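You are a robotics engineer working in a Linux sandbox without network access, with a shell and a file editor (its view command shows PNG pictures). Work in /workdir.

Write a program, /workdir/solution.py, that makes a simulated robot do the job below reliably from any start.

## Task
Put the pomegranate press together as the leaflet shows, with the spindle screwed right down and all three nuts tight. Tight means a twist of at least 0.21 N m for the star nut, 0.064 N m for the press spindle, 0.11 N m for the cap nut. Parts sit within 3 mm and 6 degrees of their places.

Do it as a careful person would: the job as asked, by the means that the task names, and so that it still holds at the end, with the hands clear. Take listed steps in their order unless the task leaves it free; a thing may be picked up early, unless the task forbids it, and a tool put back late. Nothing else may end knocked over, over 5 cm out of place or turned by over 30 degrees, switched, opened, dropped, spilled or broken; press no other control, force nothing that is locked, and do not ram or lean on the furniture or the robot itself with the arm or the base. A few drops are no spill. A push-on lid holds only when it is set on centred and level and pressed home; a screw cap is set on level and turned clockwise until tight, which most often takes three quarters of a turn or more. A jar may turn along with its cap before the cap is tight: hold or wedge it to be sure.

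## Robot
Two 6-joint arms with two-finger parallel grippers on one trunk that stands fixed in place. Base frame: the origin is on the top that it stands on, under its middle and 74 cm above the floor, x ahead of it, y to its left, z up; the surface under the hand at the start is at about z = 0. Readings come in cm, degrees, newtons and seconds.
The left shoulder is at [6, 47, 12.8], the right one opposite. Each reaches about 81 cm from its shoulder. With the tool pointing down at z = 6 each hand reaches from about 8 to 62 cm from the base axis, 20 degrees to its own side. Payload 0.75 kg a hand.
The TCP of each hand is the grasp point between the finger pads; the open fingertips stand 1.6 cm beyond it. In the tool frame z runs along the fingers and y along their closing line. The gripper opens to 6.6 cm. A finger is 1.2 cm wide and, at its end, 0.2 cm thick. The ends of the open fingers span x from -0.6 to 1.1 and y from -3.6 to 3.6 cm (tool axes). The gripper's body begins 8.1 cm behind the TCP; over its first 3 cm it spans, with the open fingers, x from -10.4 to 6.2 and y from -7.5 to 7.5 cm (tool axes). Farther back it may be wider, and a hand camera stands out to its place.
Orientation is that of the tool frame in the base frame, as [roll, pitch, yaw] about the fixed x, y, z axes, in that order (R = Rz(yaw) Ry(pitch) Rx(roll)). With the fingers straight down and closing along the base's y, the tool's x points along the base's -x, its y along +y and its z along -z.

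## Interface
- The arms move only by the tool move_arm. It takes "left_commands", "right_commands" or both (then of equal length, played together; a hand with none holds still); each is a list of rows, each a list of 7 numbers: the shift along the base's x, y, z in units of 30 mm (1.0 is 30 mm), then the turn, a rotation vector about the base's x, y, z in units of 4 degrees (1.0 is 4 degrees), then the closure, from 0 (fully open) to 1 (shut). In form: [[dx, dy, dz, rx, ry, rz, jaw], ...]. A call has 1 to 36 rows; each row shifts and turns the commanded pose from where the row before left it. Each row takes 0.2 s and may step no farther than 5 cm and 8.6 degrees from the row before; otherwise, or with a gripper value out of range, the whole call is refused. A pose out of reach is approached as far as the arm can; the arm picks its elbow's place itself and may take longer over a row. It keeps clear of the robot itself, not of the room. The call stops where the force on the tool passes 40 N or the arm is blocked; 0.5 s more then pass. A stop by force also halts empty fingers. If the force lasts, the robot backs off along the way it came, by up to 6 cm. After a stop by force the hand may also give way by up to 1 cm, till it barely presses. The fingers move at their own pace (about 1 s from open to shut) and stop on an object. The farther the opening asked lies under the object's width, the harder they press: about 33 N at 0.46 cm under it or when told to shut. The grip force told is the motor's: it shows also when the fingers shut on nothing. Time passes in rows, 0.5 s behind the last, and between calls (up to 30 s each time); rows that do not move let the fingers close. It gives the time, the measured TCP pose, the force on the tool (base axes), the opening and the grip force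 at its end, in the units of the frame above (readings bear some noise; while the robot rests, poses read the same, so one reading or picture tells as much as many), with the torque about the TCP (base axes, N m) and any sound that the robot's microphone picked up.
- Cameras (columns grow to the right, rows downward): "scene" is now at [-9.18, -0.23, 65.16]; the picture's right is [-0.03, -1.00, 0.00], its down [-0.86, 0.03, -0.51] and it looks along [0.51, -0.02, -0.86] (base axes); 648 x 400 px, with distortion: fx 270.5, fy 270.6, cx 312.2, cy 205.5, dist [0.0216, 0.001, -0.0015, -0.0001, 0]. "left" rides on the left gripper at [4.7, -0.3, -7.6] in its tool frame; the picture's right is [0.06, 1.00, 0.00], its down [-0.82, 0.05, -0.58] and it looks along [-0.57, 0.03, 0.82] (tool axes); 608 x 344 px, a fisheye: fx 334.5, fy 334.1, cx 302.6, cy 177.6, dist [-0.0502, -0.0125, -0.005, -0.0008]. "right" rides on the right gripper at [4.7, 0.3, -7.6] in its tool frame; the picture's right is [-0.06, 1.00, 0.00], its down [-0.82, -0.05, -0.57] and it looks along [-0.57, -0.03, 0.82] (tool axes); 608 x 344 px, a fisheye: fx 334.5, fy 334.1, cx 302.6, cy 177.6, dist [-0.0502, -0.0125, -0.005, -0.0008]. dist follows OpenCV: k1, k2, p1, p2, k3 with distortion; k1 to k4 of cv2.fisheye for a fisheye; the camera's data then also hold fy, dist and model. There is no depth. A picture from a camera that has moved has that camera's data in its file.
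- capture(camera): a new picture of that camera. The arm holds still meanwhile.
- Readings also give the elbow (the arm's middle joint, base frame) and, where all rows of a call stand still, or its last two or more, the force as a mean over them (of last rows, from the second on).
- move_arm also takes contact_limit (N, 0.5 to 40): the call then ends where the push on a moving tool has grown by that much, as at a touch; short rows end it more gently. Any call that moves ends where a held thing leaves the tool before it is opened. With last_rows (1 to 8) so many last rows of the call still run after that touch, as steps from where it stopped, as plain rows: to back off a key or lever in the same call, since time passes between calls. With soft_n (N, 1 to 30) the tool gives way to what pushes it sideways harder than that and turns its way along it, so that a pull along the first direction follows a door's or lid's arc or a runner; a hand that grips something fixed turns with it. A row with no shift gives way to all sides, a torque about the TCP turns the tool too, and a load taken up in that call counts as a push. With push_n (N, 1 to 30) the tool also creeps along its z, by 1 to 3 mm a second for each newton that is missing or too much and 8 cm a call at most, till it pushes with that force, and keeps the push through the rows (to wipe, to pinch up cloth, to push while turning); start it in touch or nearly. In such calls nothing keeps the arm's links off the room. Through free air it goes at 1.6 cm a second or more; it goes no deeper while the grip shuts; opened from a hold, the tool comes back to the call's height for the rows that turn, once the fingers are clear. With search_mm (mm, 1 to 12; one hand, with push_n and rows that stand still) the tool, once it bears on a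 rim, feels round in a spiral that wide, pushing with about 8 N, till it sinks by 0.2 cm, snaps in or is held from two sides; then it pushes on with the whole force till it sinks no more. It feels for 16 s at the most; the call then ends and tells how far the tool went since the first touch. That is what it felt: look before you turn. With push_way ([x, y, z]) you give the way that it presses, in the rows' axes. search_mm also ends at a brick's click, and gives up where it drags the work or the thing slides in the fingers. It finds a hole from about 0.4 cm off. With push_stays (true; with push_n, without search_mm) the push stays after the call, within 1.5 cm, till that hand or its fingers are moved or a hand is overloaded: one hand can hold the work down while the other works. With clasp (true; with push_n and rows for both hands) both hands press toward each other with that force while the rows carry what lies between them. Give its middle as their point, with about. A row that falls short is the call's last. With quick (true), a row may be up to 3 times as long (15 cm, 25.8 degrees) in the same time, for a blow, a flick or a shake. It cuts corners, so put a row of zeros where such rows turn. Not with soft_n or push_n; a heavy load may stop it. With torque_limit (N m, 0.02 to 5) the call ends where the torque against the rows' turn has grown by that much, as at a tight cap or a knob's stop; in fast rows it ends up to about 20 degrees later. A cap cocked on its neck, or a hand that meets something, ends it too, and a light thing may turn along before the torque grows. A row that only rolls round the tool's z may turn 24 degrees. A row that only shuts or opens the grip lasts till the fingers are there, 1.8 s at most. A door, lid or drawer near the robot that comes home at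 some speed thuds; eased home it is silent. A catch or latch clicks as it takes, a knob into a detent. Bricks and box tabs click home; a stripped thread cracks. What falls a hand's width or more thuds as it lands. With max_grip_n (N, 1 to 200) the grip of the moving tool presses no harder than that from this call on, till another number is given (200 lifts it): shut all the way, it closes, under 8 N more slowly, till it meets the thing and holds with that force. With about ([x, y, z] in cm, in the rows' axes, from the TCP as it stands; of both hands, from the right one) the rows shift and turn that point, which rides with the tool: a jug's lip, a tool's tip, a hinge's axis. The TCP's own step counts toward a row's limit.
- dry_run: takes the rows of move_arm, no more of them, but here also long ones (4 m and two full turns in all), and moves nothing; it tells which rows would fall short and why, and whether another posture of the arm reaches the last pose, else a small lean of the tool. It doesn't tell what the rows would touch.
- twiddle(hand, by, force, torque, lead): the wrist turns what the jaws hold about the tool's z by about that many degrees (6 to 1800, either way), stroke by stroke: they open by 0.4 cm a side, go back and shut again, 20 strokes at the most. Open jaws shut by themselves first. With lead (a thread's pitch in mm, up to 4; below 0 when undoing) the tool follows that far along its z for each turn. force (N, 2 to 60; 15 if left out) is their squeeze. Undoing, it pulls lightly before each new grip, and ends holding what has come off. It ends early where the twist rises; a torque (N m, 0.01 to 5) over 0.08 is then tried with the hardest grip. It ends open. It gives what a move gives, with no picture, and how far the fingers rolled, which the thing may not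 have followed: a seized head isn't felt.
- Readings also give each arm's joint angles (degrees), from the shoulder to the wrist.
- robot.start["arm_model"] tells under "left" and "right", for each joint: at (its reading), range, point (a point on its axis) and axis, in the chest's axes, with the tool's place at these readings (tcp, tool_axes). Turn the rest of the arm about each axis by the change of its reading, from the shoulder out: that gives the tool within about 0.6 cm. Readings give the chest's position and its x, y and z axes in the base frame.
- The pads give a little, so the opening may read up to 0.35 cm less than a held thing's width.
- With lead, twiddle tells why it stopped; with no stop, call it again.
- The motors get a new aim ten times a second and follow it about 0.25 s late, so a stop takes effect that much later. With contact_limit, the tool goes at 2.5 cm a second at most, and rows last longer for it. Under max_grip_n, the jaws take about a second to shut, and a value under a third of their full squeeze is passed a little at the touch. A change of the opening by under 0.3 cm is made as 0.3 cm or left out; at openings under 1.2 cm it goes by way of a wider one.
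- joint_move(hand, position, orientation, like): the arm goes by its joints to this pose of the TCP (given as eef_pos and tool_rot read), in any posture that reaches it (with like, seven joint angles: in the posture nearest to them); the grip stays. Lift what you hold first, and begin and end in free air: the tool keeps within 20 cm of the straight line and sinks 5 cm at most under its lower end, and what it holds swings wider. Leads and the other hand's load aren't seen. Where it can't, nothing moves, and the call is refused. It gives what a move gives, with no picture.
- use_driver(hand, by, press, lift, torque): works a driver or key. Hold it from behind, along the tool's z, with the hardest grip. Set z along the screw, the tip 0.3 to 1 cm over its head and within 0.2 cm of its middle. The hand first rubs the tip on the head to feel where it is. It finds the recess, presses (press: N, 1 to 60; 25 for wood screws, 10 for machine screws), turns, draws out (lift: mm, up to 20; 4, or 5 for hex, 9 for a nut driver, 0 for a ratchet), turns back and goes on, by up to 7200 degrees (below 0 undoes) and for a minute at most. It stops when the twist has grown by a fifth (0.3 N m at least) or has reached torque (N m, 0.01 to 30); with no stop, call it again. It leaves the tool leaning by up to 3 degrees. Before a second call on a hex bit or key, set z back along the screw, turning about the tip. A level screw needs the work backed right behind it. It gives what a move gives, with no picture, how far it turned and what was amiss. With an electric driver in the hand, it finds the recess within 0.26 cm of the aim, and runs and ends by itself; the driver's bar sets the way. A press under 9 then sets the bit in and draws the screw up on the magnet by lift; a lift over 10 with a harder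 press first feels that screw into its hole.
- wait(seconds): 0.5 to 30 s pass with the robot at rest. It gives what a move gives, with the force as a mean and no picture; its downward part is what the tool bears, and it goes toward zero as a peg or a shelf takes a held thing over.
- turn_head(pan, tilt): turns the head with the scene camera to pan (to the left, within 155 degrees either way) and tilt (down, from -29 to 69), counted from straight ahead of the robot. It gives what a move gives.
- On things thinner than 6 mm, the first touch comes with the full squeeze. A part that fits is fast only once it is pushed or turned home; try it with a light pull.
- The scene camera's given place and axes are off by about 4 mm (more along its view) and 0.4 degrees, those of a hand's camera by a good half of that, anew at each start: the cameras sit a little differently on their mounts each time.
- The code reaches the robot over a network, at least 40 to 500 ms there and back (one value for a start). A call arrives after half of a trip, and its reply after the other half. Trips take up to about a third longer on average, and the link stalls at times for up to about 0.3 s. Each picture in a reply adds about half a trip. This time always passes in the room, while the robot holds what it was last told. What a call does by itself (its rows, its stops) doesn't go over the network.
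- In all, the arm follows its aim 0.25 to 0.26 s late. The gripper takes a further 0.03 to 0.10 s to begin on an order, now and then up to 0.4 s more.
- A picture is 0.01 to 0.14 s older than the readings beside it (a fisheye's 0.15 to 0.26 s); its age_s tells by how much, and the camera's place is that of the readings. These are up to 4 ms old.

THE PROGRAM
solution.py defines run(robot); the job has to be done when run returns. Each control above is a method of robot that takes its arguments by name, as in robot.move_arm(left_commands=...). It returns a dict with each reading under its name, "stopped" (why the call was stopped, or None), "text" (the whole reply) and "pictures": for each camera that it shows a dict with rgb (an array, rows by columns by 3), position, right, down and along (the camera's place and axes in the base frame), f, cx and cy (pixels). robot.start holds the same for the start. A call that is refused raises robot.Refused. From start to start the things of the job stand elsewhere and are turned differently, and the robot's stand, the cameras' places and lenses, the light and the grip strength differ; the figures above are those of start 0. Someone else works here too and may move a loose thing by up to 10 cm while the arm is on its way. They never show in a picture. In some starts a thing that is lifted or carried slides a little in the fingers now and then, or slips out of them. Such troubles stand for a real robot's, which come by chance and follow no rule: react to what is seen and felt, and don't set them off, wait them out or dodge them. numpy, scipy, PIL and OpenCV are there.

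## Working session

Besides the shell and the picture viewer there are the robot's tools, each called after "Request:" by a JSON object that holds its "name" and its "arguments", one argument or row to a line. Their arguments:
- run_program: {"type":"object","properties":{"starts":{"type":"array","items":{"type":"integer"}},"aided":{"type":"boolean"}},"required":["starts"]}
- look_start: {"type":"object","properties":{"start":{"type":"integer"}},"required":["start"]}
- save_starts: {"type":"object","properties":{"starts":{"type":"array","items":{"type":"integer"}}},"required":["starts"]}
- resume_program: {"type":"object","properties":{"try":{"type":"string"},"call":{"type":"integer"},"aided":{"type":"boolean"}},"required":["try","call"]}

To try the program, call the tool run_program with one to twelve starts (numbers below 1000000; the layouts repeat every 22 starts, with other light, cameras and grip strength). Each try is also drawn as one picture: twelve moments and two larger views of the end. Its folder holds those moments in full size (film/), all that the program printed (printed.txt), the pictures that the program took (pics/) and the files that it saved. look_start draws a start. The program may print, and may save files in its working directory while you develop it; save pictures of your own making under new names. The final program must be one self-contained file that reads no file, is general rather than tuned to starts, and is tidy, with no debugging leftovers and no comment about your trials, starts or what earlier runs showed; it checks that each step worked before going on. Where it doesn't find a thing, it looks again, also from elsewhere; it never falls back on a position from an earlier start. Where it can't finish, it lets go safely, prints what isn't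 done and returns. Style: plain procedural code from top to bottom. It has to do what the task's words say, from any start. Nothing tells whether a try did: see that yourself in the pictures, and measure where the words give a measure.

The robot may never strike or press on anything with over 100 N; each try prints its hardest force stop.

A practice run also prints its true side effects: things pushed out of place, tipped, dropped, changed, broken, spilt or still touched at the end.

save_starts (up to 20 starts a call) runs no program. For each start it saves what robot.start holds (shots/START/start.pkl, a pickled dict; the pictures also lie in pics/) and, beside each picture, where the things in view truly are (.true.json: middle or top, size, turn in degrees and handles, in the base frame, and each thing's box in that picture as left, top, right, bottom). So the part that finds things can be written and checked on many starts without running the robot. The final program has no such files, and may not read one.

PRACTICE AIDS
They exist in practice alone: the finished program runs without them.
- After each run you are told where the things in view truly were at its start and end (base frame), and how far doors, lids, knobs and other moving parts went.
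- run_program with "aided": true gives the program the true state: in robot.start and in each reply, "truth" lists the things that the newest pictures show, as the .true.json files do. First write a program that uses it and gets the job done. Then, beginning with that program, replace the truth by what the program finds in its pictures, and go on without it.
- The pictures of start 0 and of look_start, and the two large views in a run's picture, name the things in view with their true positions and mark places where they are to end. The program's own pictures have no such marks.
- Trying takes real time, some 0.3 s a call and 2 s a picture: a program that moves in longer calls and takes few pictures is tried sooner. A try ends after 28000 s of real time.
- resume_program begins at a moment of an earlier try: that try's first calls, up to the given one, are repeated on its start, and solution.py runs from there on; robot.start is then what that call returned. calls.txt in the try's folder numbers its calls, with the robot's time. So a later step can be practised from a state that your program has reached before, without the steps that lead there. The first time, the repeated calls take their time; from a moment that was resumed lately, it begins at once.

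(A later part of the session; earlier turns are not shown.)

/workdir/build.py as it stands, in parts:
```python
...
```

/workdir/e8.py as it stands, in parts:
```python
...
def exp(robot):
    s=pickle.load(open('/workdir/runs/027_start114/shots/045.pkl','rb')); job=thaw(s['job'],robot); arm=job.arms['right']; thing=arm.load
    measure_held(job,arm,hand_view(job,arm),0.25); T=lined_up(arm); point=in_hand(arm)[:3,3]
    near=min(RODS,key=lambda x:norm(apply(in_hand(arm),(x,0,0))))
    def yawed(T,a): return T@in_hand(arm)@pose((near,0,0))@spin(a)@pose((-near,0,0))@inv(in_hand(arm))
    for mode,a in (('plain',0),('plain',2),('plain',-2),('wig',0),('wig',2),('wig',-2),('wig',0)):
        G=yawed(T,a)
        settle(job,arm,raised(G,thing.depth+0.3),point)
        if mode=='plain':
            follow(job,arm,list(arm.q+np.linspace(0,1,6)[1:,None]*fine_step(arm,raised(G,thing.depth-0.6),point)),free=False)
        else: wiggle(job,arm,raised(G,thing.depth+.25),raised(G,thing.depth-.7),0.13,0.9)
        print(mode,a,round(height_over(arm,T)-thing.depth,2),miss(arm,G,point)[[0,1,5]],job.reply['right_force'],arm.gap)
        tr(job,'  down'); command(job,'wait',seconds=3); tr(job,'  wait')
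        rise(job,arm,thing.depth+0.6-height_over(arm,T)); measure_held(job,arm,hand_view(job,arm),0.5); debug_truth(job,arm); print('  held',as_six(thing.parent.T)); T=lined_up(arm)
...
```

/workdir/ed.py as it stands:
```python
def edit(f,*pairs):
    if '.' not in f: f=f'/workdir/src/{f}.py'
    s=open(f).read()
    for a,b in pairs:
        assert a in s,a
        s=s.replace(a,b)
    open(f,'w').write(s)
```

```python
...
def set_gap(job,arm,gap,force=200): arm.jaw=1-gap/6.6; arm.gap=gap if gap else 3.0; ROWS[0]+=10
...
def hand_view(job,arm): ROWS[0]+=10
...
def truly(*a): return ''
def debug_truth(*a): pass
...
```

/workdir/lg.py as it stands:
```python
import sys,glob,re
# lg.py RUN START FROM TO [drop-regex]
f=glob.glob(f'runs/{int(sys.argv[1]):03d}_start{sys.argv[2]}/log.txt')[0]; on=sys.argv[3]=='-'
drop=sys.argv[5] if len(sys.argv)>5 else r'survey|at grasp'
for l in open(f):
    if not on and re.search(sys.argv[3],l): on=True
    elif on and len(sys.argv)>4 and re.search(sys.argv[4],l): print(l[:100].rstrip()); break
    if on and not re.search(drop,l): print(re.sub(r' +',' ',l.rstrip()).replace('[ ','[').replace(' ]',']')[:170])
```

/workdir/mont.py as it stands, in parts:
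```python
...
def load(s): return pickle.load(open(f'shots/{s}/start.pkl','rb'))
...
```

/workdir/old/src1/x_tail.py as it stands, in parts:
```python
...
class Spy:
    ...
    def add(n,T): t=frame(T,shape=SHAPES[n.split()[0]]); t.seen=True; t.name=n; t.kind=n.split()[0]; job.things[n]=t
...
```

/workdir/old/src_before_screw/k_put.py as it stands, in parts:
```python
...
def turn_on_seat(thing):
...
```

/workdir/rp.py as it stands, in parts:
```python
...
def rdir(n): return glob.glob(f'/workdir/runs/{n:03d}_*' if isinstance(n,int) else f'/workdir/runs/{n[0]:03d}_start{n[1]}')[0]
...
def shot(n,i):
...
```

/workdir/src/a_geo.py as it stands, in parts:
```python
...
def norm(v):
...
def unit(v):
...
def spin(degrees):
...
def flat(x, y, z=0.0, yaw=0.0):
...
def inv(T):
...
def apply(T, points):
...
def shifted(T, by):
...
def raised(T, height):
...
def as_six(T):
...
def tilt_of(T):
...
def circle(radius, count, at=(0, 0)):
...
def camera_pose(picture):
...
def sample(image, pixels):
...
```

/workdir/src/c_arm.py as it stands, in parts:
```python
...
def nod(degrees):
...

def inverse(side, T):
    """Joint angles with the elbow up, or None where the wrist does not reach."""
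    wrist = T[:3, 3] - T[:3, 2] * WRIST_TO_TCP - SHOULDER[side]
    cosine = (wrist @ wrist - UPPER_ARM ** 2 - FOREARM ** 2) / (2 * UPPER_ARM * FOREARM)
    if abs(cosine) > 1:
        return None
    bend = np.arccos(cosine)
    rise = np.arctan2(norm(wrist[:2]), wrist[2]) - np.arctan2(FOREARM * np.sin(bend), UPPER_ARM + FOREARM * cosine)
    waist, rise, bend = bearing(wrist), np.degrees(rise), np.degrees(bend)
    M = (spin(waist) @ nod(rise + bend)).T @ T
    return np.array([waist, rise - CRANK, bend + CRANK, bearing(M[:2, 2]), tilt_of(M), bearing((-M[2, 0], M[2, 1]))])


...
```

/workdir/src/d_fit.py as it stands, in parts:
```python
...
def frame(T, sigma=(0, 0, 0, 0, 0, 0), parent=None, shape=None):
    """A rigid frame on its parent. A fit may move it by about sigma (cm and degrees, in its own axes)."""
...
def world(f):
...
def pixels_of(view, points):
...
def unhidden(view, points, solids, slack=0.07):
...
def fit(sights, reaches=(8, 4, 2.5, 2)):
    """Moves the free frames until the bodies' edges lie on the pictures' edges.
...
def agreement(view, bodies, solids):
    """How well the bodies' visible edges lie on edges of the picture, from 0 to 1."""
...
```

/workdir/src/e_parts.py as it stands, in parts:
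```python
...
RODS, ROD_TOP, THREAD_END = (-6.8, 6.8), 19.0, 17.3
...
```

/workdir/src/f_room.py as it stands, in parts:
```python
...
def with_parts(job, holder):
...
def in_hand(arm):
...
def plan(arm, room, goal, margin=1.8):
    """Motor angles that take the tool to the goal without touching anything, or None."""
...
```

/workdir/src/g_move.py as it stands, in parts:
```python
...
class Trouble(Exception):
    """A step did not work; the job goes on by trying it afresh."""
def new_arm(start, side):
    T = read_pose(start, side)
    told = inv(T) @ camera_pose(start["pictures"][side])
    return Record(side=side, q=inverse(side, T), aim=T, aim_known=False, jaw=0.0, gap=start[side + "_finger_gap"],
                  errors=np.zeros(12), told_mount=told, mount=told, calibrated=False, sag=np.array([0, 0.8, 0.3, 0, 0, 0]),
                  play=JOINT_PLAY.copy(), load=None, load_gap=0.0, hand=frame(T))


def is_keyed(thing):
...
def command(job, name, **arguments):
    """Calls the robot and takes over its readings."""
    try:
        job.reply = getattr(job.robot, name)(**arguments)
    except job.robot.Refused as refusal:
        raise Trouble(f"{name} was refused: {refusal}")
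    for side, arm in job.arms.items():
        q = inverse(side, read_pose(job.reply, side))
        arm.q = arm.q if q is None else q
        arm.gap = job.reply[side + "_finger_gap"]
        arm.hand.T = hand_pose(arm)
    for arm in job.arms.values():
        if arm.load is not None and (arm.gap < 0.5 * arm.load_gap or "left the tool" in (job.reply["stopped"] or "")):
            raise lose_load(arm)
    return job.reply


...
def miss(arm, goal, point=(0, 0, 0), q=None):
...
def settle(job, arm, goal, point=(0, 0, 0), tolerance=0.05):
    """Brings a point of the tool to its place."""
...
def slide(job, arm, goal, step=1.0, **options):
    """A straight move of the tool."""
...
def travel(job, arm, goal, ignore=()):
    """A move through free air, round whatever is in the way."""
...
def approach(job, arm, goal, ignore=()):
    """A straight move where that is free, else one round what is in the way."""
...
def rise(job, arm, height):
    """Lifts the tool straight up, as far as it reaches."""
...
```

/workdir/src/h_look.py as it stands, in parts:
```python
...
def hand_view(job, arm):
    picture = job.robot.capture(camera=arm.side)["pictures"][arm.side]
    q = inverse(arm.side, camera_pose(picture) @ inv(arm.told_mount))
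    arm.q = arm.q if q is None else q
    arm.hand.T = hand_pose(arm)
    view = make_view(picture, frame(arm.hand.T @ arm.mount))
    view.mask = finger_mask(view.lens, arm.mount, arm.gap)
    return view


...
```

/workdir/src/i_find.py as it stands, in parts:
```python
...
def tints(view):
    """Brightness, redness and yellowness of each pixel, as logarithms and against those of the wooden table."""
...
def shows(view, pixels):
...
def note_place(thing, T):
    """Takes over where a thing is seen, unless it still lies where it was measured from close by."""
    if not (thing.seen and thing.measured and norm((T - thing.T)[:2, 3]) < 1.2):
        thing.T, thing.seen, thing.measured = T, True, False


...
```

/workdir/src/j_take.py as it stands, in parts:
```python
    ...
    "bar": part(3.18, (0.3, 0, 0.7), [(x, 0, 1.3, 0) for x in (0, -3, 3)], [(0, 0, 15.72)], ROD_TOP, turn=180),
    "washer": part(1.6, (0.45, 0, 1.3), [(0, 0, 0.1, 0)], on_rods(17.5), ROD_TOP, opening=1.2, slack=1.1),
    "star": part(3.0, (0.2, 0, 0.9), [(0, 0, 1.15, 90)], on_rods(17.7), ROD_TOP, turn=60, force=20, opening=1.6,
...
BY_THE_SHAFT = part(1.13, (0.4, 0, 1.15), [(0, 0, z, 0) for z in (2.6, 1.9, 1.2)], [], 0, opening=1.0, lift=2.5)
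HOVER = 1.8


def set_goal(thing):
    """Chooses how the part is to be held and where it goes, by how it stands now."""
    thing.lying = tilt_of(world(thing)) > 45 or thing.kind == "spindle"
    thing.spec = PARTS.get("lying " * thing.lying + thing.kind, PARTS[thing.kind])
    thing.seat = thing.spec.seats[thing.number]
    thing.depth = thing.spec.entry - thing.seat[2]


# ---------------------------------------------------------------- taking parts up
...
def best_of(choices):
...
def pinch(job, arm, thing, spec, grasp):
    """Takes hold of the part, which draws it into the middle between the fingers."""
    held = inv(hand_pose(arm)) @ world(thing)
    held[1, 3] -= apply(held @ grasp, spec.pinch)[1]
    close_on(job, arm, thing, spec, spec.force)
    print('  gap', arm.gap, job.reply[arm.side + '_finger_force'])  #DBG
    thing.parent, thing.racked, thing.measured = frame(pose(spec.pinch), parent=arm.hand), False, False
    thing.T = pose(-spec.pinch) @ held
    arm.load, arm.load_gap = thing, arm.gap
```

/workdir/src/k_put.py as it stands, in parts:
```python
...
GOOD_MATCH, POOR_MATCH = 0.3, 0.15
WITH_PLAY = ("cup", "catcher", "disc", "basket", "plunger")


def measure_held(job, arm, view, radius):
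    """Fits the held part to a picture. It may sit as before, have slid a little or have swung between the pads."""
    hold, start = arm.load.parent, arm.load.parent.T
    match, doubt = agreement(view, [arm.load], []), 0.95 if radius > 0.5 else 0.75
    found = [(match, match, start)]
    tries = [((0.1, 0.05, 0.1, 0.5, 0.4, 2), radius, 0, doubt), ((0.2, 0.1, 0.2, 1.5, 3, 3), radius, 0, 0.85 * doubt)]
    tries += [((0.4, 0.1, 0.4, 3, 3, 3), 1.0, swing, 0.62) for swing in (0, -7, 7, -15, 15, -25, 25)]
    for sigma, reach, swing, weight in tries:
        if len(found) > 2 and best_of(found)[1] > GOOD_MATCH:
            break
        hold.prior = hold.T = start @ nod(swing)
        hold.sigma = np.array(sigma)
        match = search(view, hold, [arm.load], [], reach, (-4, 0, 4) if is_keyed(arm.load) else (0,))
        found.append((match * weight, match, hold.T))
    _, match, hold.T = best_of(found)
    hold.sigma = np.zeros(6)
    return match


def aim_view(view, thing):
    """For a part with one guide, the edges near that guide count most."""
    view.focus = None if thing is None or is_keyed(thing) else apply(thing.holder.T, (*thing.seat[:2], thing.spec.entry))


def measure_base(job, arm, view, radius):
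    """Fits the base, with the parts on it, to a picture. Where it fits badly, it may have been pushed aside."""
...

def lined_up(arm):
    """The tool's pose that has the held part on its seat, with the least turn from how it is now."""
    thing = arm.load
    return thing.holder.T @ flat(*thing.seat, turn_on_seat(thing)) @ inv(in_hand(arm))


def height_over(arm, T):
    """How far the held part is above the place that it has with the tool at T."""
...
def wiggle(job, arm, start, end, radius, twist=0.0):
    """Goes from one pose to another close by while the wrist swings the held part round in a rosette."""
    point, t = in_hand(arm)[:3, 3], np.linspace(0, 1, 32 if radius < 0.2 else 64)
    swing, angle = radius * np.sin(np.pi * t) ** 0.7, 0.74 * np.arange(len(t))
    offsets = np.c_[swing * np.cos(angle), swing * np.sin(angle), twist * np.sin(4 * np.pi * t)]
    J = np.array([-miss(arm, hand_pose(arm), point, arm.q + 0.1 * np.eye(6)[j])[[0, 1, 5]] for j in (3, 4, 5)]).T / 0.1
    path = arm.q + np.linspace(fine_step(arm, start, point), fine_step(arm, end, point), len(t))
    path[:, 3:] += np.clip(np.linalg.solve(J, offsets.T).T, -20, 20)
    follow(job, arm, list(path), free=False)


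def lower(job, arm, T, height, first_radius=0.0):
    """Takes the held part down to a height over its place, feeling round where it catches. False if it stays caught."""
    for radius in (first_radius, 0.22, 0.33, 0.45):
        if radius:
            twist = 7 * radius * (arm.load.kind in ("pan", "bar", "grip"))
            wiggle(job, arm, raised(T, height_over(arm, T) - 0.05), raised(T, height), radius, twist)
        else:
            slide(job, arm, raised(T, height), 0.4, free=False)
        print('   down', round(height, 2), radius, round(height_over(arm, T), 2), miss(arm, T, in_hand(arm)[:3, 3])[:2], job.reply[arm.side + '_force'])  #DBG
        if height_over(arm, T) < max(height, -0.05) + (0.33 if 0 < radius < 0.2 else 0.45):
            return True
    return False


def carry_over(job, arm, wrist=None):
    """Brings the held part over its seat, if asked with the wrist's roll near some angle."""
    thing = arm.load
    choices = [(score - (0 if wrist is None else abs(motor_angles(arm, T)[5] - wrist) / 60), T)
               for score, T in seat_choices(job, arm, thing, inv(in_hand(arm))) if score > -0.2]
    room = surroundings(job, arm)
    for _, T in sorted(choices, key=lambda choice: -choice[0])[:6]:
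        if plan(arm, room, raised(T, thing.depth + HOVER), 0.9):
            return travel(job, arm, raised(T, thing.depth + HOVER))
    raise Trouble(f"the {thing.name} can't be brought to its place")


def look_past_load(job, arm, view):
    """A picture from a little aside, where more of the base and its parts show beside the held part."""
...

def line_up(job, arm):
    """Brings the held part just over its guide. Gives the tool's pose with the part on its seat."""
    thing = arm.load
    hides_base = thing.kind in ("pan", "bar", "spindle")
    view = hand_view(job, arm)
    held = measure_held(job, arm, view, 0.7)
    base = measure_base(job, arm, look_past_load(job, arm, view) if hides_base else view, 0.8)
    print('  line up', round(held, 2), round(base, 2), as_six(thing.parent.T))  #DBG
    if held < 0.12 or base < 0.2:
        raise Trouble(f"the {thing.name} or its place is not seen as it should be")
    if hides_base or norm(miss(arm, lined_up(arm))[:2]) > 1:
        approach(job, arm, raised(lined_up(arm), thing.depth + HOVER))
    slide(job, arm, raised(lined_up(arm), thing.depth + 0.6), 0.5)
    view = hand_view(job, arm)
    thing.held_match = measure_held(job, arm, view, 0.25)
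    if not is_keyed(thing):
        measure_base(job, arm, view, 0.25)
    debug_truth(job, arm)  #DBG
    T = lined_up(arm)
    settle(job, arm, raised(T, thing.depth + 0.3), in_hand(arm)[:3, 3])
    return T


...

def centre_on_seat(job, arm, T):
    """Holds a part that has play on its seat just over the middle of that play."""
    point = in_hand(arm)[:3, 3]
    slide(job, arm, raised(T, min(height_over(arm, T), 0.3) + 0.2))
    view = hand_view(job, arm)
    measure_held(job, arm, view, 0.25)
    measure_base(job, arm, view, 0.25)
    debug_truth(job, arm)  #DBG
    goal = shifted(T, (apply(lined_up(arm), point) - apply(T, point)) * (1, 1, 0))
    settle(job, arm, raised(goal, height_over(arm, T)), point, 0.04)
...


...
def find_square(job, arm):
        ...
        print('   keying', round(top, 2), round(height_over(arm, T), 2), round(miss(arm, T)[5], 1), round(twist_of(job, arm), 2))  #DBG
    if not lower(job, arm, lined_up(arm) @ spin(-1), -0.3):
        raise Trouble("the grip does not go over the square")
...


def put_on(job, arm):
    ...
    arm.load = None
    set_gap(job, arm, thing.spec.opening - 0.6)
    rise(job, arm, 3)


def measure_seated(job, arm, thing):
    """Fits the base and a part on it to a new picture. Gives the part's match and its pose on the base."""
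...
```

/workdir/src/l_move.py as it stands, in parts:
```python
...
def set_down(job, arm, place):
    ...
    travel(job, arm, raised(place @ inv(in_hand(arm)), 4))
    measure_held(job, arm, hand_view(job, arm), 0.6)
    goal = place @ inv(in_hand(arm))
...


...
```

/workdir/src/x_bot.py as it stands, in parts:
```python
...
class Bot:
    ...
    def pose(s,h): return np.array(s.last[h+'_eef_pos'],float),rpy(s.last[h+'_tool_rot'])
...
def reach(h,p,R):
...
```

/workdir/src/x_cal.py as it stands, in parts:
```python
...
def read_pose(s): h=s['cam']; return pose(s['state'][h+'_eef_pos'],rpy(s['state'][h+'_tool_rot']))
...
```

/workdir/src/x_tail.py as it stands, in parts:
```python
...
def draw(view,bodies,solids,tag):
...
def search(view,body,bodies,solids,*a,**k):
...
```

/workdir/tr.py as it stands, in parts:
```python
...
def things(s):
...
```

```bash
cd /workdir && cp -r src old/src_027 && cat > /tmp/p1.py <<'EOF'
exec(open('/workdir/ed.py').read())
s=open('/workdir/src/k_put.py').read()
def cut(a,b): return s[s.index(a):s.index(b)]
edit('k_put',
(cut('def measure_held','def aim_view'),'''def measure_held(job, arm, view, touched=False, solids=()):
    """Fits the held part to a picture. It may sit as before, have slid a little or have swung between the pads."""
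    thing, hold, solids = arm.load, arm.load.parent, list(solids)
    start, down, found = hold.T, -unit(in_hand(arm)[:3, 2] * (1, 0, 1)), []
    swings = thing.spec.width < 1 or thing.lying
    spread = np.array((0.15, 0.12, 0.2, 2, 3, 5) if swings else (0.12, 0.08, 0.2, 1, 0.7, 20))
    guesses = [(1, start)] + [(0.8, shifted(start, down * slid)) for slid in (0.3, 0.6, 0.9, -0.3, -0.6)]
    guesses += [(0.75, start @ nod(swing)) for swing in (4, -4, 9, -9, 15, -15)] * (swings or touched)
    turns = HELD_TURNS.get(thing.kind, (0,))
    for weight, T in guesses:
        for turn, (reaches, leeway) in itertools.product(turns, (((2, 2), 0.15), ((6, 3, 2), 0.5))):
            hold.prior, hold.T, hold.sigma = T @ spin(turn), T @ spin(turn), spread * leeway
            fit([(view, [thing], solids)], reaches)
            match = agreement(view, [thing], solids)
            found.append((match * weight * np.exp(-norm(as_six(inv(T) @ hold.T) / spread) ** 2 / 16), match, hold.T))
        if best_of(found)[1] > 0.85 * max(thing.held_match, GOOD_MATCH):
            break
    for swing in (0, -12, 12, -25, 25):
        if best_of(found)[1] < 0.24:
            hold.prior, hold.T, hold.sigma = start @ nod(swing), start @ nod(swing), np.array((0.4, 0.1, 0.4, 3, 3, 8))
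            match = search(view, hold, [thing], solids, 1.0, turns)
            found.append((match * (0.5 if swing else 0.65), match, hold.T))
    _, match, hold.T = best_of(found)
    hold.sigma = np.zeros(6)
    draw(view, [thing], solids, f'{thing.name} {match:.2f}')  #DBG
    print('   held', round(match, 2), len(found), as_six(inv(start) @ hold.T))  #DBG
    return match


'''),
('WITH_PLAY = ("cup", "catcher", "disc", "basket", "plunger")\n','''WITH_PLAY = ("cup", "catcher", "disc", "basket", "plunger")
HIDES_BASE = ("pan", "bar", "spindle")
HELD_TURNS = {"pan": (0, -3.5, 3.5), "basket": (0, -3.5, 3.5), "grip": (0, -7, 7, 15)}
WIDER_SWINGS = (0.22, 0.33, 0.45)
AIMS = [(0, 0, 0), (0, 0, 0)] + [(*xy, 0.8 * (-1) ** k) for k, xy in enumerate(circle(0.19, 6)[[0, 3, 2, 5, 4, 1]])]
'''),
('''    point, t = in_hand(arm)[:3, 3], np.linspace(0, 1, 32 if radius < 0.2 else 64)
''','''    point, t = in_hand(arm)[:3, 3], np.linspace(0, 1, 64 if radius > 0.2 else 18 if arm.load.kind == "pan" else 32)
'''),
(cut('def lower','def carry_over'),'''def lower(job, arm, T, height, swings, enough=0.0):
    """Takes the held part down to a height over its place, swinging it round where it catches. False if it stays caught."""
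    for radius in swings:
        if radius:
            twist = 7 * radius * (arm.load.kind in ("pan", "bar", "grip"))
            wiggle(job, arm, raised(T, height_over(arm, T) - 0.05), raised(T, height), radius, twist)
        else:
            slide(job, arm, raised(T, height), 0.4, free=False)
        print('   down', round(height, 2), radius, round(height_over(arm, T), 2), miss(arm, T, in_hand(arm)[:3, 3])[:2], job.reply[arm.side + '_force'])  #DBG
        if height_over(arm, T) < max(enough, max(height, -0.05) + (0.33 if 0 < radius < 0.2 else 0.45)):
            return True
    return False


'''),
('''        if plan(arm, room, raised(T, thing.depth + HOVER), 0.9):
            return travel(job, arm, raised(T, thing.depth + HOVER))''','''        if plan(arm, room, raised(T, thing.hover), 0.9):
            return travel(job, arm, raised(T, thing.hover))'''),
(cut('def line_up','def centre_on_seat'),'''def line_up(job, arm, aim, touched):
    """Brings the held part just over its guide, off by the aim (x, y, turn). Gives the tool's pose at the seat."""
    thing = arm.load
    view = hand_view(job, arm)
    if measure_held(job, arm, view, touched) < POOR_MATCH:
        raise Trouble(f"the {thing.name} does not sit in the fingers as it should")
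    base = measure_base(job, arm, look_past_load(job, arm, view) if thing.kind in HIDES_BASE else view, 0.8)
    print('  line up', round(base, 2), as_six(thing.parent.T))  #DBG
    if base < 0.2:
        raise Trouble(f"the place of the {thing.name} is not seen as it should be")
    if thing.kind in HIDES_BASE or norm(miss(arm, lined_up(arm))[:2]) > 1:
        approach(job, arm, raised(lined_up(arm), thing.hover))
    slide(job, arm, raised(lined_up(arm), thing.depth + 0.6), 0.5)
    view = hand_view(job, arm)
    thing.held_match = measure_held(job, arm, view)
    if not is_keyed(thing):
        measure_base(job, arm, view, 0.25)
    debug_truth(job, arm)  #DBG
    T = lined_up(arm, aim)
    settle(job, arm, raised(T, thing.depth + 0.3), in_hand(arm)[:3, 3])
    return T


def stages(thing, down_to):
    """Heights over the seat by which the part is lowered, each with the swing that eases it past an edge there."""
    last, steps = down_to - 0.3, [(thing.depth - 0.7, 0.13)]
    if thing.spec.entry == ROD_TOP:
        steps += [(THREAD_END + 0.3 - thing.seat[2], 0), (THREAD_END - 0.6 - thing.seat[2], 0.16)]
    steps += [(height, 0) for height in np.arange(steps[-1][0] - 1.6, last + 0.5, -1.6)]
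    steps = [step for step in steps if step[0] > last + 0.05]
    return steps + [(last, 0 if steps else 0.13)]


def is_threaded(job, arm):
    """A long part that has missed its guide tips or slides between the pads instead of going down."""
    thing = arm.load
    match = measure_held(job, arm, hand_view(job, arm), True, with_parts(job, thing.holder))
    T = inv(thing.holder.T) @ world(thing)
    ends = apply(T, [(x * is_keyed(thing), 0, 0) for x in RODS])[:, 2]
    print('   threaded', round(match, 2), ends - thing.spec.entry, round(tilt_of(T), 1), truly(job, thing))  #DBG
    return match > 0.45 * thing.held_match and tilt_of(T) < (5 if is_keyed(thing) else 9) and ends.max() < thing.spec.entry - 0.25


def go_down(job, arm, T, down_to):
    """Lowers the part from just over its guide. Where it meets the guide's end it is not forced, and False is given."""
    thing = arm.load
    for count, (height, swing) in enumerate(stages(thing, down_to)):
        if count == 0 and not lower(job, arm, T, height, [swing], (down_to + thing.depth) / 2):
            return False
        if count > 0 and not lower(job, arm, T, height, (swing, *WIDER_SWINGS)):
            return False
        if count < 2 and thing.kind in HIDES_BASE and not is_threaded(job, arm):
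            return False
    return True


def enter(job, arm, down_to):
    """Threads the held part onto its guide and lowers it to this height over its seat. Gives the seated pose."""
    thing = arm.load
    for attempt, aim in enumerate(AIMS):
        T = line_up(job, arm, aim, attempt > 0)
        if go_down(job, arm, T, down_to):
            return T
        rise(job, arm, thing.hover - height_over(arm, T))
    raise Trouble(f"the {thing.name} does not go into its place")


'''),
('''def lined_up(arm):''','''def lined_up(arm, aim=(0, 0, 0)):'''),
('''    return thing.holder.T @ flat(*thing.seat, turn_on_seat(thing)) @ inv(in_hand(arm))''',
'''    return thing.holder.T @ flat(*np.add(thing.seat, (*aim[:2], 0)), turn_on_seat(thing) + aim[2]) @ inv(in_hand(arm))'''),
('''    measure_held(job, arm, view, 0.25)
    measure_base(job, arm, view, 0.25)
    debug''','''    measure_held(job, arm, view, solids=with_parts(job, arm.load.holder))
    measure_base(job, arm, view, 0.25)
    debug'''),
('lower(job, arm, lined_up(arm) @ spin(-1), -0.3)','lower(job, arm, lined_up(arm) @ spin(-1), -0.3, (0, *WIDER_SWINGS))'),
('set_gap(job, arm, thing.spec.opening - 0.6)','set_gap(job, arm, min(thing.spec.opening, thing.spec.width + 1.4))'),
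)
edit('j_take',
('opening=1.2, slack=1.1)','opening=1.2, slack=0.6)'),
('HOVER = 1.8\n',''),
('''    thing.depth = thing.spec.entry - thing.seat[2]
''','''    thing.depth = thing.spec.entry - thing.seat[2]
    thing.hover = thing.depth + (2.8 if is_keyed(thing) else 1.8)
'''),
('thing.depth + HOVER','thing.hover'),
('''    arm.load, arm.load_gap = thing, arm.gap''','''    arm.load, arm.load_gap, thing.held_match = thing, arm.gap, 1.0'''),
)
edit('l_move',('measure_held(job, arm, hand_view(job, arm), 0.6)','measure_held(job, arm, hand_view(job, arm), True)'))
edit('c_arm',('''def inverse(side, T):
    """Joint angles with the elbow up, or None where the wrist does not reach."""''','''def inverse(side, T, stretch=1.0):
    """Joint angles with the elbow up, or None where the wrist does not reach."""'''),
('''    if abs(cosine) > 1:
        return None
    bend = np.arccos(cosine)''','''    if abs(cosine) > stretch:
        return None
    bend = np.arccos(np.clip(cosine, -1, 1))'''))
edit('g_move',('q=inverse(side, T), aim=T','q=inverse(side, T, np.inf), aim=T'),
('''        q = inverse(side, read_pose(job.reply, side))
        arm.q = arm.q if q is None else q
''','''        arm.q = inverse(side, read_pose(job.reply, side), np.inf)
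'''))
edit('h_look',('''    q = inverse(arm.side, camera_pose(picture) @ inv(arm.told_mount))
    arm.q = arm.q if q is None else q
''','''    arm.q = inverse(arm.side, camera_pose(picture) @ inv(arm.told_mount), np.inf)
'''))
edit('i_find',('norm((T - thing.T)[:2, 3]) < 1.2):\n        thing.T, thing.seen','norm((T - thing.T)[:2, 3]) < 2.5):\n        thing.T, thing.seen'))
EOF
python /tmp/p1.py && python build.py dev && grep -n HOVER src/*.py; for s in $(ls runs | grep ^027 | sed 's/027_start//'); do echo "-- $s"; python lg.py 27 $s '== washer 2' '== star 2' | grep -E "down|seated" | head -8 | cut -c1-150;  python lg.py 27 $s '== grip' '== cap' | grep -E "down|seated" | head -4| cut -c1-150; done
```

```text
-- 110
-- 112
 down 0.6 0.13 0.85 [-0. 0.2] [-6.3, -6.8, 2.6]
 seated 0.51@0.84 0.51@0.84 0.41@0.85 [-0. -0.07] | true [-6.81 0.09 18.5] tilt 0 yaw -87 base [26.2 -30.3 -124.]
 seated 0.44@0.79 0.44@0.80 0.35@0.81 [-0.07 -0.11] | true [-6.81 0.09 18.5] tilt 0 yaw -87 base [26.2 -30.3 -124.]
 seated 0.46@0.80 0.46@0.80 0.37@0.81 [-0.1 -0.09] | true [-6.81 0.09 18.5] tilt 0 yaw -87 base [26.2 -30.3 -124.]
 seated 0.42@0.07 0.42@0.08 0.34@0.09 [-0.02 -0.1] | true [-6.82 -0.12 17.7] tilt 0 yaw -132 base [26.3 -30.4 -125.]
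 seated 0.45@0.06 0.45@0.06 0.26@0.17 [-0.05 -0.09] | true [-6.82 -0.12 17.7] tilt 0 yaw -132 base [26.3 -30.4 -125.]
 seated 0.45@0.12 0.45@0.13 0.36@0.14 [-0.04 -0.08] | true [-6.82 -0.12 17.7] tilt 0 yaw -157 base [26.3 -30.4 -125.]
 down 0.6 0.13 0.89 [-0.07 0.05] [-3.5, -2.5, 6.7]
 down 0.35 0.13 0.63 [0.18 0.16] [-7.6, -4.0, 4.5]
 seated 0.38@0.68 0.38@0.72 0.30@0.76 [0.02 -0.01] | true [0.15 -0.04 21.6] tilt 0 yaw 97 base [26.3 -30.3 -124.]
 seated 0.30@0.70 0.31@0.75 0.25@0.78 [0.14 -0.09] | true [0.15 -0.04 21.6] tilt 0 yaw 97 base [26.3 -30.3 -124.]
 seated 0.26@0.63 0.27@0.66 0.21@0.69 [0.02 -0.04] | true [0.15 -0.04 21.6] tilt 0 yaw 97 base [26.3 -30.3 -124.]
-- 113
-- 114
 down 0.6 0.13 0.76 [-0.19 0.15] [2.3, 2.2, 7.4]
 seated 0.44@0.83 0.44@0.84 0.35@0.85 [-0.04 0.01] | true [-6.72 -0.03 18.5] tilt 0 yaw -31 base [36. -15.3 -92.]
 seated 0.42@0.80 0.42@0.81 0.34@0.82 [0.01 -0.] | true [-6.72 -0.03 18.5] tilt 0 yaw -31 base [36. -15.3 -92.]
 seated 0.38@0.79 0.38@0.80 0.31@0.81 [0.03 -0.01] | true [-6.72 -0.03 18.5] tilt 0 yaw -31 base [36. -15.3 -92.]
 seated 0.40@0.03 0.39@0.04 0.31@0.06 [0. 0.03] | true [-6.83 0.06 17.7] tilt 0 yaw -91 base [36. -15.3 -92.]
 seated 0.41@0.06 0.41@0.06 0.12@1.04 [0.01 -0.] | true [-6.83 0.06 17.7] tilt 0 yaw -91 base [36. -15.3 -92.]
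 seated 0.36@0.12 0.36@0.14 0.29@0.16 [-0.01 -0.01] | true [-6.83 0.06 17.7] tilt 0 yaw -98 base [36. -15.3 -92.]
 down 0.6 0.13 0.89 [-0.01 -0.13] [-2.9, -1.5, 2.3]
 down 0.35 0.13 0.65 [-0.11 -0.04] [0.4, -0.1, 7.1]
 seated 0.32@0.58 0.32@0.63 0.26@0.68 [-0.01 -0.01] | true [-0.02 0. 21.6] tilt 0 yaw -134 base [36. -15.3 -92.]
 seated 0.32@0.60 0.33@0.64 0.26@0.67 [0.03 0.01] | true [-0.02 0. 21.6] tilt 0 yaw -134 base [36. -15.3 -92.]
 seated 0.29@0.65 0.29@0.67 0.23@0.70 [0.03 0.] | true [-0.02 0. 21.6] tilt 0 yaw -134 base [36. -15.3 -92.]
-- 116
 down 0.6 0.13 0.83 [0.04 0.01] [-6.0, -6.6, -1.7]
 seated 0.40@0.77 0.41@0.78 0.32@0.79 [0.03 -0.08] | true [-6.8 -0.1 18.5] tilt 0 yaw -42 base [35.5 -20. -90.]
 seated 0.37@0.79 0.37@0.80 0.30@0.81 [-0.02 -0.1] | true [-6.8 -0.1 18.5] tilt 0 yaw -42 base [35.5 -20. -90.]
 seated 0.40@0.79 0.40@0.80 0.32@0.80 [-0.01 -0.1] | true [-6.8 -0.1 18.5] tilt 0 yaw -42 base [35.5 -20. -90.]
 seated 0.38@0.03 0.38@0.04 0.30@0.05 [-0.01 -0.07] | true [-6.84 0.02 17.7] tilt 0 yaw -57 base [35.3 -19.9 -89.]
 seated 0.37@0.06 0.37@0.07 0.11@0.96 [0. -0.08] | true [-6.84 0.02 17.7] tilt 0 yaw -57 base [35.3 -19.9 -89.]
 seated 0.15@-0.09 0.19@0.10 0.10@0.54 [-0.07 -0.06] | true [-6.84 0.02 17.7] tilt 0 yaw -74 base [35.3 -19.9 -89.]
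 down 0.6 0.13 0.79 [0.09 0.05] [-5.8, -1.9, 5.8]
 down 0.35 0.13 0.58 [-0.03 0.05] [-7.4, -5.3, 0.7]
 seated 0.30@0.57 0.30@0.62 0.24@0.67 [-0.02 0.03] | true [-0.04 0. 21.6] tilt 0 yaw -96 base [35.4 -19.9 -89.]
 seated 0.31@0.59 0.31@0.64 0.25@0.68 [-0.08 0.06] | true [-0.04 0. 21.6] tilt 0 yaw -96 base [35.4 -19.9 -89.]
 seated 0.29@0.62 0.29@0.64 0.23@0.67 [-0.03 0.02] | true [-0.04 0. 21.6] tilt 0 yaw -96 base [35.4 -19.9 -89.]
-- 118
-- 121
 down 0.6 0.13 0.79 [-0.06 -0.11] [0.5, 1.4, 7.1]
 seated 0.32@0.73 0.33@0.75 0.27@0.77 [-0.01 0.09] | true [-6.83 -0.04 18.5] tilt 0 yaw -45 base [36.2 -17.5 -87.]
 seated 0.37@0.79 0.37@0.80 0.30@0.82 [-0.04 0.07] | true [-6.83 -0.04 18.5] tilt 0 yaw -45 base [36.2 -17.5 -87.]
 seated 0.38@0.78 0.38@0.78 0.30@0.79 [-0.04 0.04] | true [-6.83 -0.04 18.5] tilt 0 yaw -45 base [36.2 -17.5 -87.]
 seated 0.35@0.03 0.34@0.05 0.27@0.08 [-0.05 0.07] | true [-6.77 0.08 17.7] tilt 0 yaw -46 base [36.1 -17.5 -86.]
 seated 0.36@0.03 0.36@0.04 0.09@0.44 [-0.05 0.06] | true [-6.77 0.08 17.7] tilt 0 yaw -46 base [36.1 -17.5 -86.]
 seated 0.34@0.04 0.33@0.06 0.26@0.10 [-0.04 0.06] | true [-6.77 0.08 17.7] tilt 0 yaw -58 base [36.1 -17.5 -86.]
 down 0.6 0.13 0.85 [-0.04 -0.13] [-1.4, 1.2, 10.0]
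-- 122
-- 124
 down 0.6 0.13 1.27 [0.03 0.06] [-0.6, -0.8, 6.9]
 down 0.6 0.22 1.25 [0.03 0.01] [-1.5, -0.8, 5.8]
 down 0.6 0.33 0.78 [-0.26 0.26] [0.4, -2.9, 2.7]
 seated 0.51@0.81 0.51@0.82 0.41@0.83 [0.06 -0.02] | true [-6.82 0.02 18.5] tilt 0 yaw -90 base [32.8 -16.7 -95.]
 seated 0.42@0.80 0.42@0.81 0.33@0.81 [0.02 0.] | true [-6.82 0.02 18.5] tilt 0 yaw -90 base [32.8 -16.7 -95.]
 seated 0.48@0.79 0.48@0.80 0.39@0.80 [0.02 -0.02] | true [-6.82 0.02 18.5] tilt 0 yaw -90 base [32.8 -16.7 -95.]
 seated 0.42@0.06 0.42@0.07 0.33@0.08 [0.03 -0.01] | true [-6.85 -0.07 17.7] tilt 0 yaw -85 base [32.8 -16.6 -94.]
 seated 0.49@0.07 0.49@0.07 0.13@0.48 [0.02 -0.03] | true [-6.85 -0.07 17.7] tilt 0 yaw -85 base [32.8 -16.6 -94.]
 down 0.35 0.13 0.69 [-0.06 -0.01] [-2.3, -3.2, 3.3]
 down 0.35 0.22 0.65 [-0.07 -0.01] [-4.4, -6.0, -0.4]
 seated 0.34@0.61 0.34@0.64 0.27@0.66 [0.01 0.05] | true [-0.03 -0.09 21.6] tilt 0 yaw -38 base [32.8 -16.7 -94.]
 seated 0.36@0.64 0.36@0.67 0.29@0.69 [0. 0.02] | true [-0.03 -0.09 21.6] tilt 0 yaw -38 base [32.8 -16.7 -94.]
-- 126
-- 129
 down 0.6 0.13 0.84 [0.04 -0.16] [0.4, 1.1, 6.3]
 seated 0.47@0.82 0.47@0.83 0.37@0.83 [-0.03 0.01] | true [-6.79 0.05 18.5] tilt 0 yaw 75 base [29.3 -6.7 -3.]
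 seated 0.43@0.82 0.43@0.83 0.34@0.84 [-0.02 0.02] | true [-6.79 0.05 18.5] tilt 0 yaw 75 base [29.3 -6.7 -3.]
 seated 0.43@0.81 0.42@0.81 0.34@0.82 [-0.04 -0.] | true [-6.79 0.05 18.5] tilt 0 yaw 75 base [29.3 -6.7 -3.]
 seated 0.38@0.09 0.37@0.11 0.30@0.13 [-0.03 0.02] | true [-6.78 -0.05 17.7] tilt 0 yaw 84 base [29.3 -6.7 -3.]
 seated 0.41@0.08 0.41@0.08 0.33@0.09 [-0.04 0.02] | true [-6.78 -0.05 17.7] tilt 0 yaw 84 base [29.3 -6.7 -3.]
 seated 0.35@0.17 0.34@0.18 0.27@0.21 [-0.03 0.] | true [-6.78 -0.05 17.7] tilt 0 yaw 64 base [29.3 -6.7 -3.]
 down 0.6 0.13 1.23 [-0.18 -0.06] [-2.1, -4.4, 6.7]
 down 0.35 0.13 1.01 [0.04 0.03] [2.5, 5.3, 17.6]
 down 0.35 0.22 0.65 [0.01 -0.25] [-0.2, 1.7, 7.2]
 seated 0.28@0.65 0.28@0.69 0.23@0.74 [0.02 0.02]
 seated 0.39@0.67 0.39@0.70 0.31@0.74 [-0.05 0.02]
-- 130
```

```bash
cd /workdir && cat > q10.py <<'EOF'
exec(open('rp.py').read())
import re,io,contextlib
def marks(n):
    out={}
    for l in open(rdir(n)+'/log.txt'):
        m=re.match(r'== (.*) call (\d+) shot (\d+)',l)
        if m: out[m[1]]=int(m[3])
    return out
def dark(view,thing,T,others):
    P=apply(T,np.r_[np.c_[circle(0.5,8),np.full(8,5.8)],np.c_[circle(1.4,12),np.full(12,0.45)],np.c_[circle(2.2,16),np.full(16,0.45)]])
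    px=pixels_of(view,P); ok=shows(view,px)&unhidden(view,P,others+[frame(T,shape=thing.shape)])
    t=sample(tints(view),px)
    return ok[:8].sum(),ok[8:].sum(),np.median(t[:8][ok[:8]],0) if ok[:8].any() else 0,np.median(t[8:][ok[8:]],0) if ok[8:].any() else 0
for d in sorted(glob.glob('runs/027_*')):
    n=(27,int(d.split('start')[1]))
    try: M=marks(n)
    except: continue
    out=[]
    for name,what in (('pan','catcher'),('pan','cup'),('cup','catcher'),('basket','plunger'),('plunger','plunger')):
        if name not in M: continue
        job,v,s=shot(n,M[name]); th=job.things[what]; 
        if not hasattr(th,'seat'): set_goal(th)
        th.T=flat(*th.seat); th.parent=job.things['base']
        with contextlib.redirect_stdout(io.StringIO()): m,T=measure_seated(job,job.arms['right'],th)
        out.append(f'{what}@{name} {m:.2f} {T[:3,3]-th.seat}')
        if what=='plunger': out.append(str(dark(v,th,th.holder.T@flat(*th.seat),[o for o in with_parts(job,th.holder) if o is not th])))
    print(n[1],*out,sep=' | ')
EOF
python q10.py 2>&1 | sed 's/array//g' | cut -c1-420
```

```text
110 | catcher@cup 0.14 [0.04 0.13 0.29]
112 | catcher@pan 0.40 [-0.01 -0.01  0.15] | cup@pan 0.11 [0.   0.   1.11] | catcher@cup 0.18 [ 0.08 -0.09  0.13] | plunger@basket 0.18 [-0.02 -0.02  0.01] | (5, 17, ([-0.34, -0.14, -0.2 ], dtype=float32), ([-0.31, -0.16, -0.25], dtype=float32)) | plunger@plunger 0.28 [-0.03 -0.08 -0.18] | (8, 23, ([-0.59, -0.19, -0.3 ], dtype=float32), ([-1.16, -0.15, -0.26], dtype=float32))
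113
114 | catcher@pan 0.00 [0. 0. 0.] | cup@pan 0.00 [0. 0. 0.] | catcher@cup 0.12 [ 0.12 -0.18 -0.57] | plunger@basket 0.15 [0.05 0.05 0.22] | (4, 16, ([-0.54, -0.1 , -0.16], dtype=float32), ([-0.49, -0.14, -0.22], dtype=float32)) | plunger@plunger 0.24 [-0.02 -0.02 -0.13] | (8, 12, ([-1.08, -0.14, -0.26], dtype=float32), ([-1.81, -0.1 , -0.23], dtype=float32))
116 | catcher@pan 0.42 [-0.01 -0.01  0.08] | cup@pan 0.10 [-0.01  0.01  1.01] | catcher@cup 0.10 [-0.11  0.27 -0.62] | plunger@basket 0.16 [-0.06  0.04 -0.42] | (3, 17, ([-0.21, -0.02, -0.01], dtype=float32), ([-0.16, -0.07, -0.11], dtype=float32)) | plunger@plunger 0.17 [ 0.01 -0.1   0.3 ] | (8, 12, ([-1.46, -0.09, -0.18], dtype=float32), ([-0.99, -0.13, -0.24], dtype=float32))
118 | catcher@pan 0.00 [0. 0. 0.] | cup@pan 0.00 [0. 0. 0.] | catcher@cup 0.15 [ 0.09 -0.17 -0.42] | plunger@basket 0.17 [-0.03 -0.04 -0.01] | (5, 17, ([-0.44, -0.1 , -0.16], dtype=float32), ([-0.49, -0.14, -0.22], dtype=float32)) | plunger@plunger 0.28 [ 0.01 -0.04 -0.12] | (8, 22, ([-1.02, -0.16, -0.29], dtype=float32), ([-1.86, -0.11, -0.24], dtype=float32))
121 | catcher@pan 0.35 [0.15 0.01 0.07] | cup@pan 0.08 [0.   0.   0.58] | catcher@cup 0.12 [-0.13 -0.18 -0.49] | plunger@basket 0.14 [ 0.    0.01 -0.22] | (8, 20, ([-0.27, -0.06, -0.09], dtype=float32), ([-0.34, -0.12, -0.2 ], dtype=float32)) | plunger@plunger 0.21 [-0.07 -0.03 -0.22] | (8, 3, ([-1.01, -0.12, -0.24], dtype=float32), ([-1.9 , -0.1 , -0.27], dtype=float32))
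122 | catcher@pan 0.00 [0. 0. 0.] | cup@pan 0.00 [0. 0. 0.] | catcher@cup 0.08 [-0.04  0.21 -0.57] | plunger@basket 0.14 [-0.03 -0.04  0.08] | (5, 16, ([-0.23, -0.03, -0.05], dtype=float32), ([-0.52, -0.1 , -0.16], dtype=float32)) | plunger@plunger 0.24 [0.08 0.02 0.02] | (8, 17, ([-1.32, -0.11, -0.24], dtype=float32), ([-1.97, -0.06, -0.17], dtype=float32))
124 | catcher@pan 0.14 [-0.01 -0.02  0.92] | cup@pan 0.44 [-0.02  0.    0.42] | catcher@cup 0.11 [ 0.09  0.27 -0.58] | plunger@basket 0.22 [0.02 0.06 0.24] | (5, 16, ([-0.37, -0.11, -0.17], dtype=float32), ([-0.51, -0.14, -0.23], dtype=float32)) | plunger@plunger 0.28 [-0.15  0.04  0.08] | (8, 0, ([-0.85, -0.12, -0.25], dtype=float32), 0)
126
129 | catcher@pan 0.00 [0. 0. 0.] | cup@pan 0.00 [0. 0. 0.] | catcher@cup 0.13 [-0.19 -0.19 -0.46] | plunger@basket 0.20 [0.02 0.01 0.22] | (2, 14, ([-0.64, -0.03, -0.04], dtype=float32), ([-0.52, -0.13, -0.22], dtype=float32)) | plunger@plunger 0.28 [-0.01 -0.01 -0.28] | (8, 8, ([-1.25, -0.13, -0.28], dtype=float32), ([-1.77, -0.1 , -0.23], dtype=float32))
130 | catcher@cup 0.11 [-0.07  0.26 -0.38]
```

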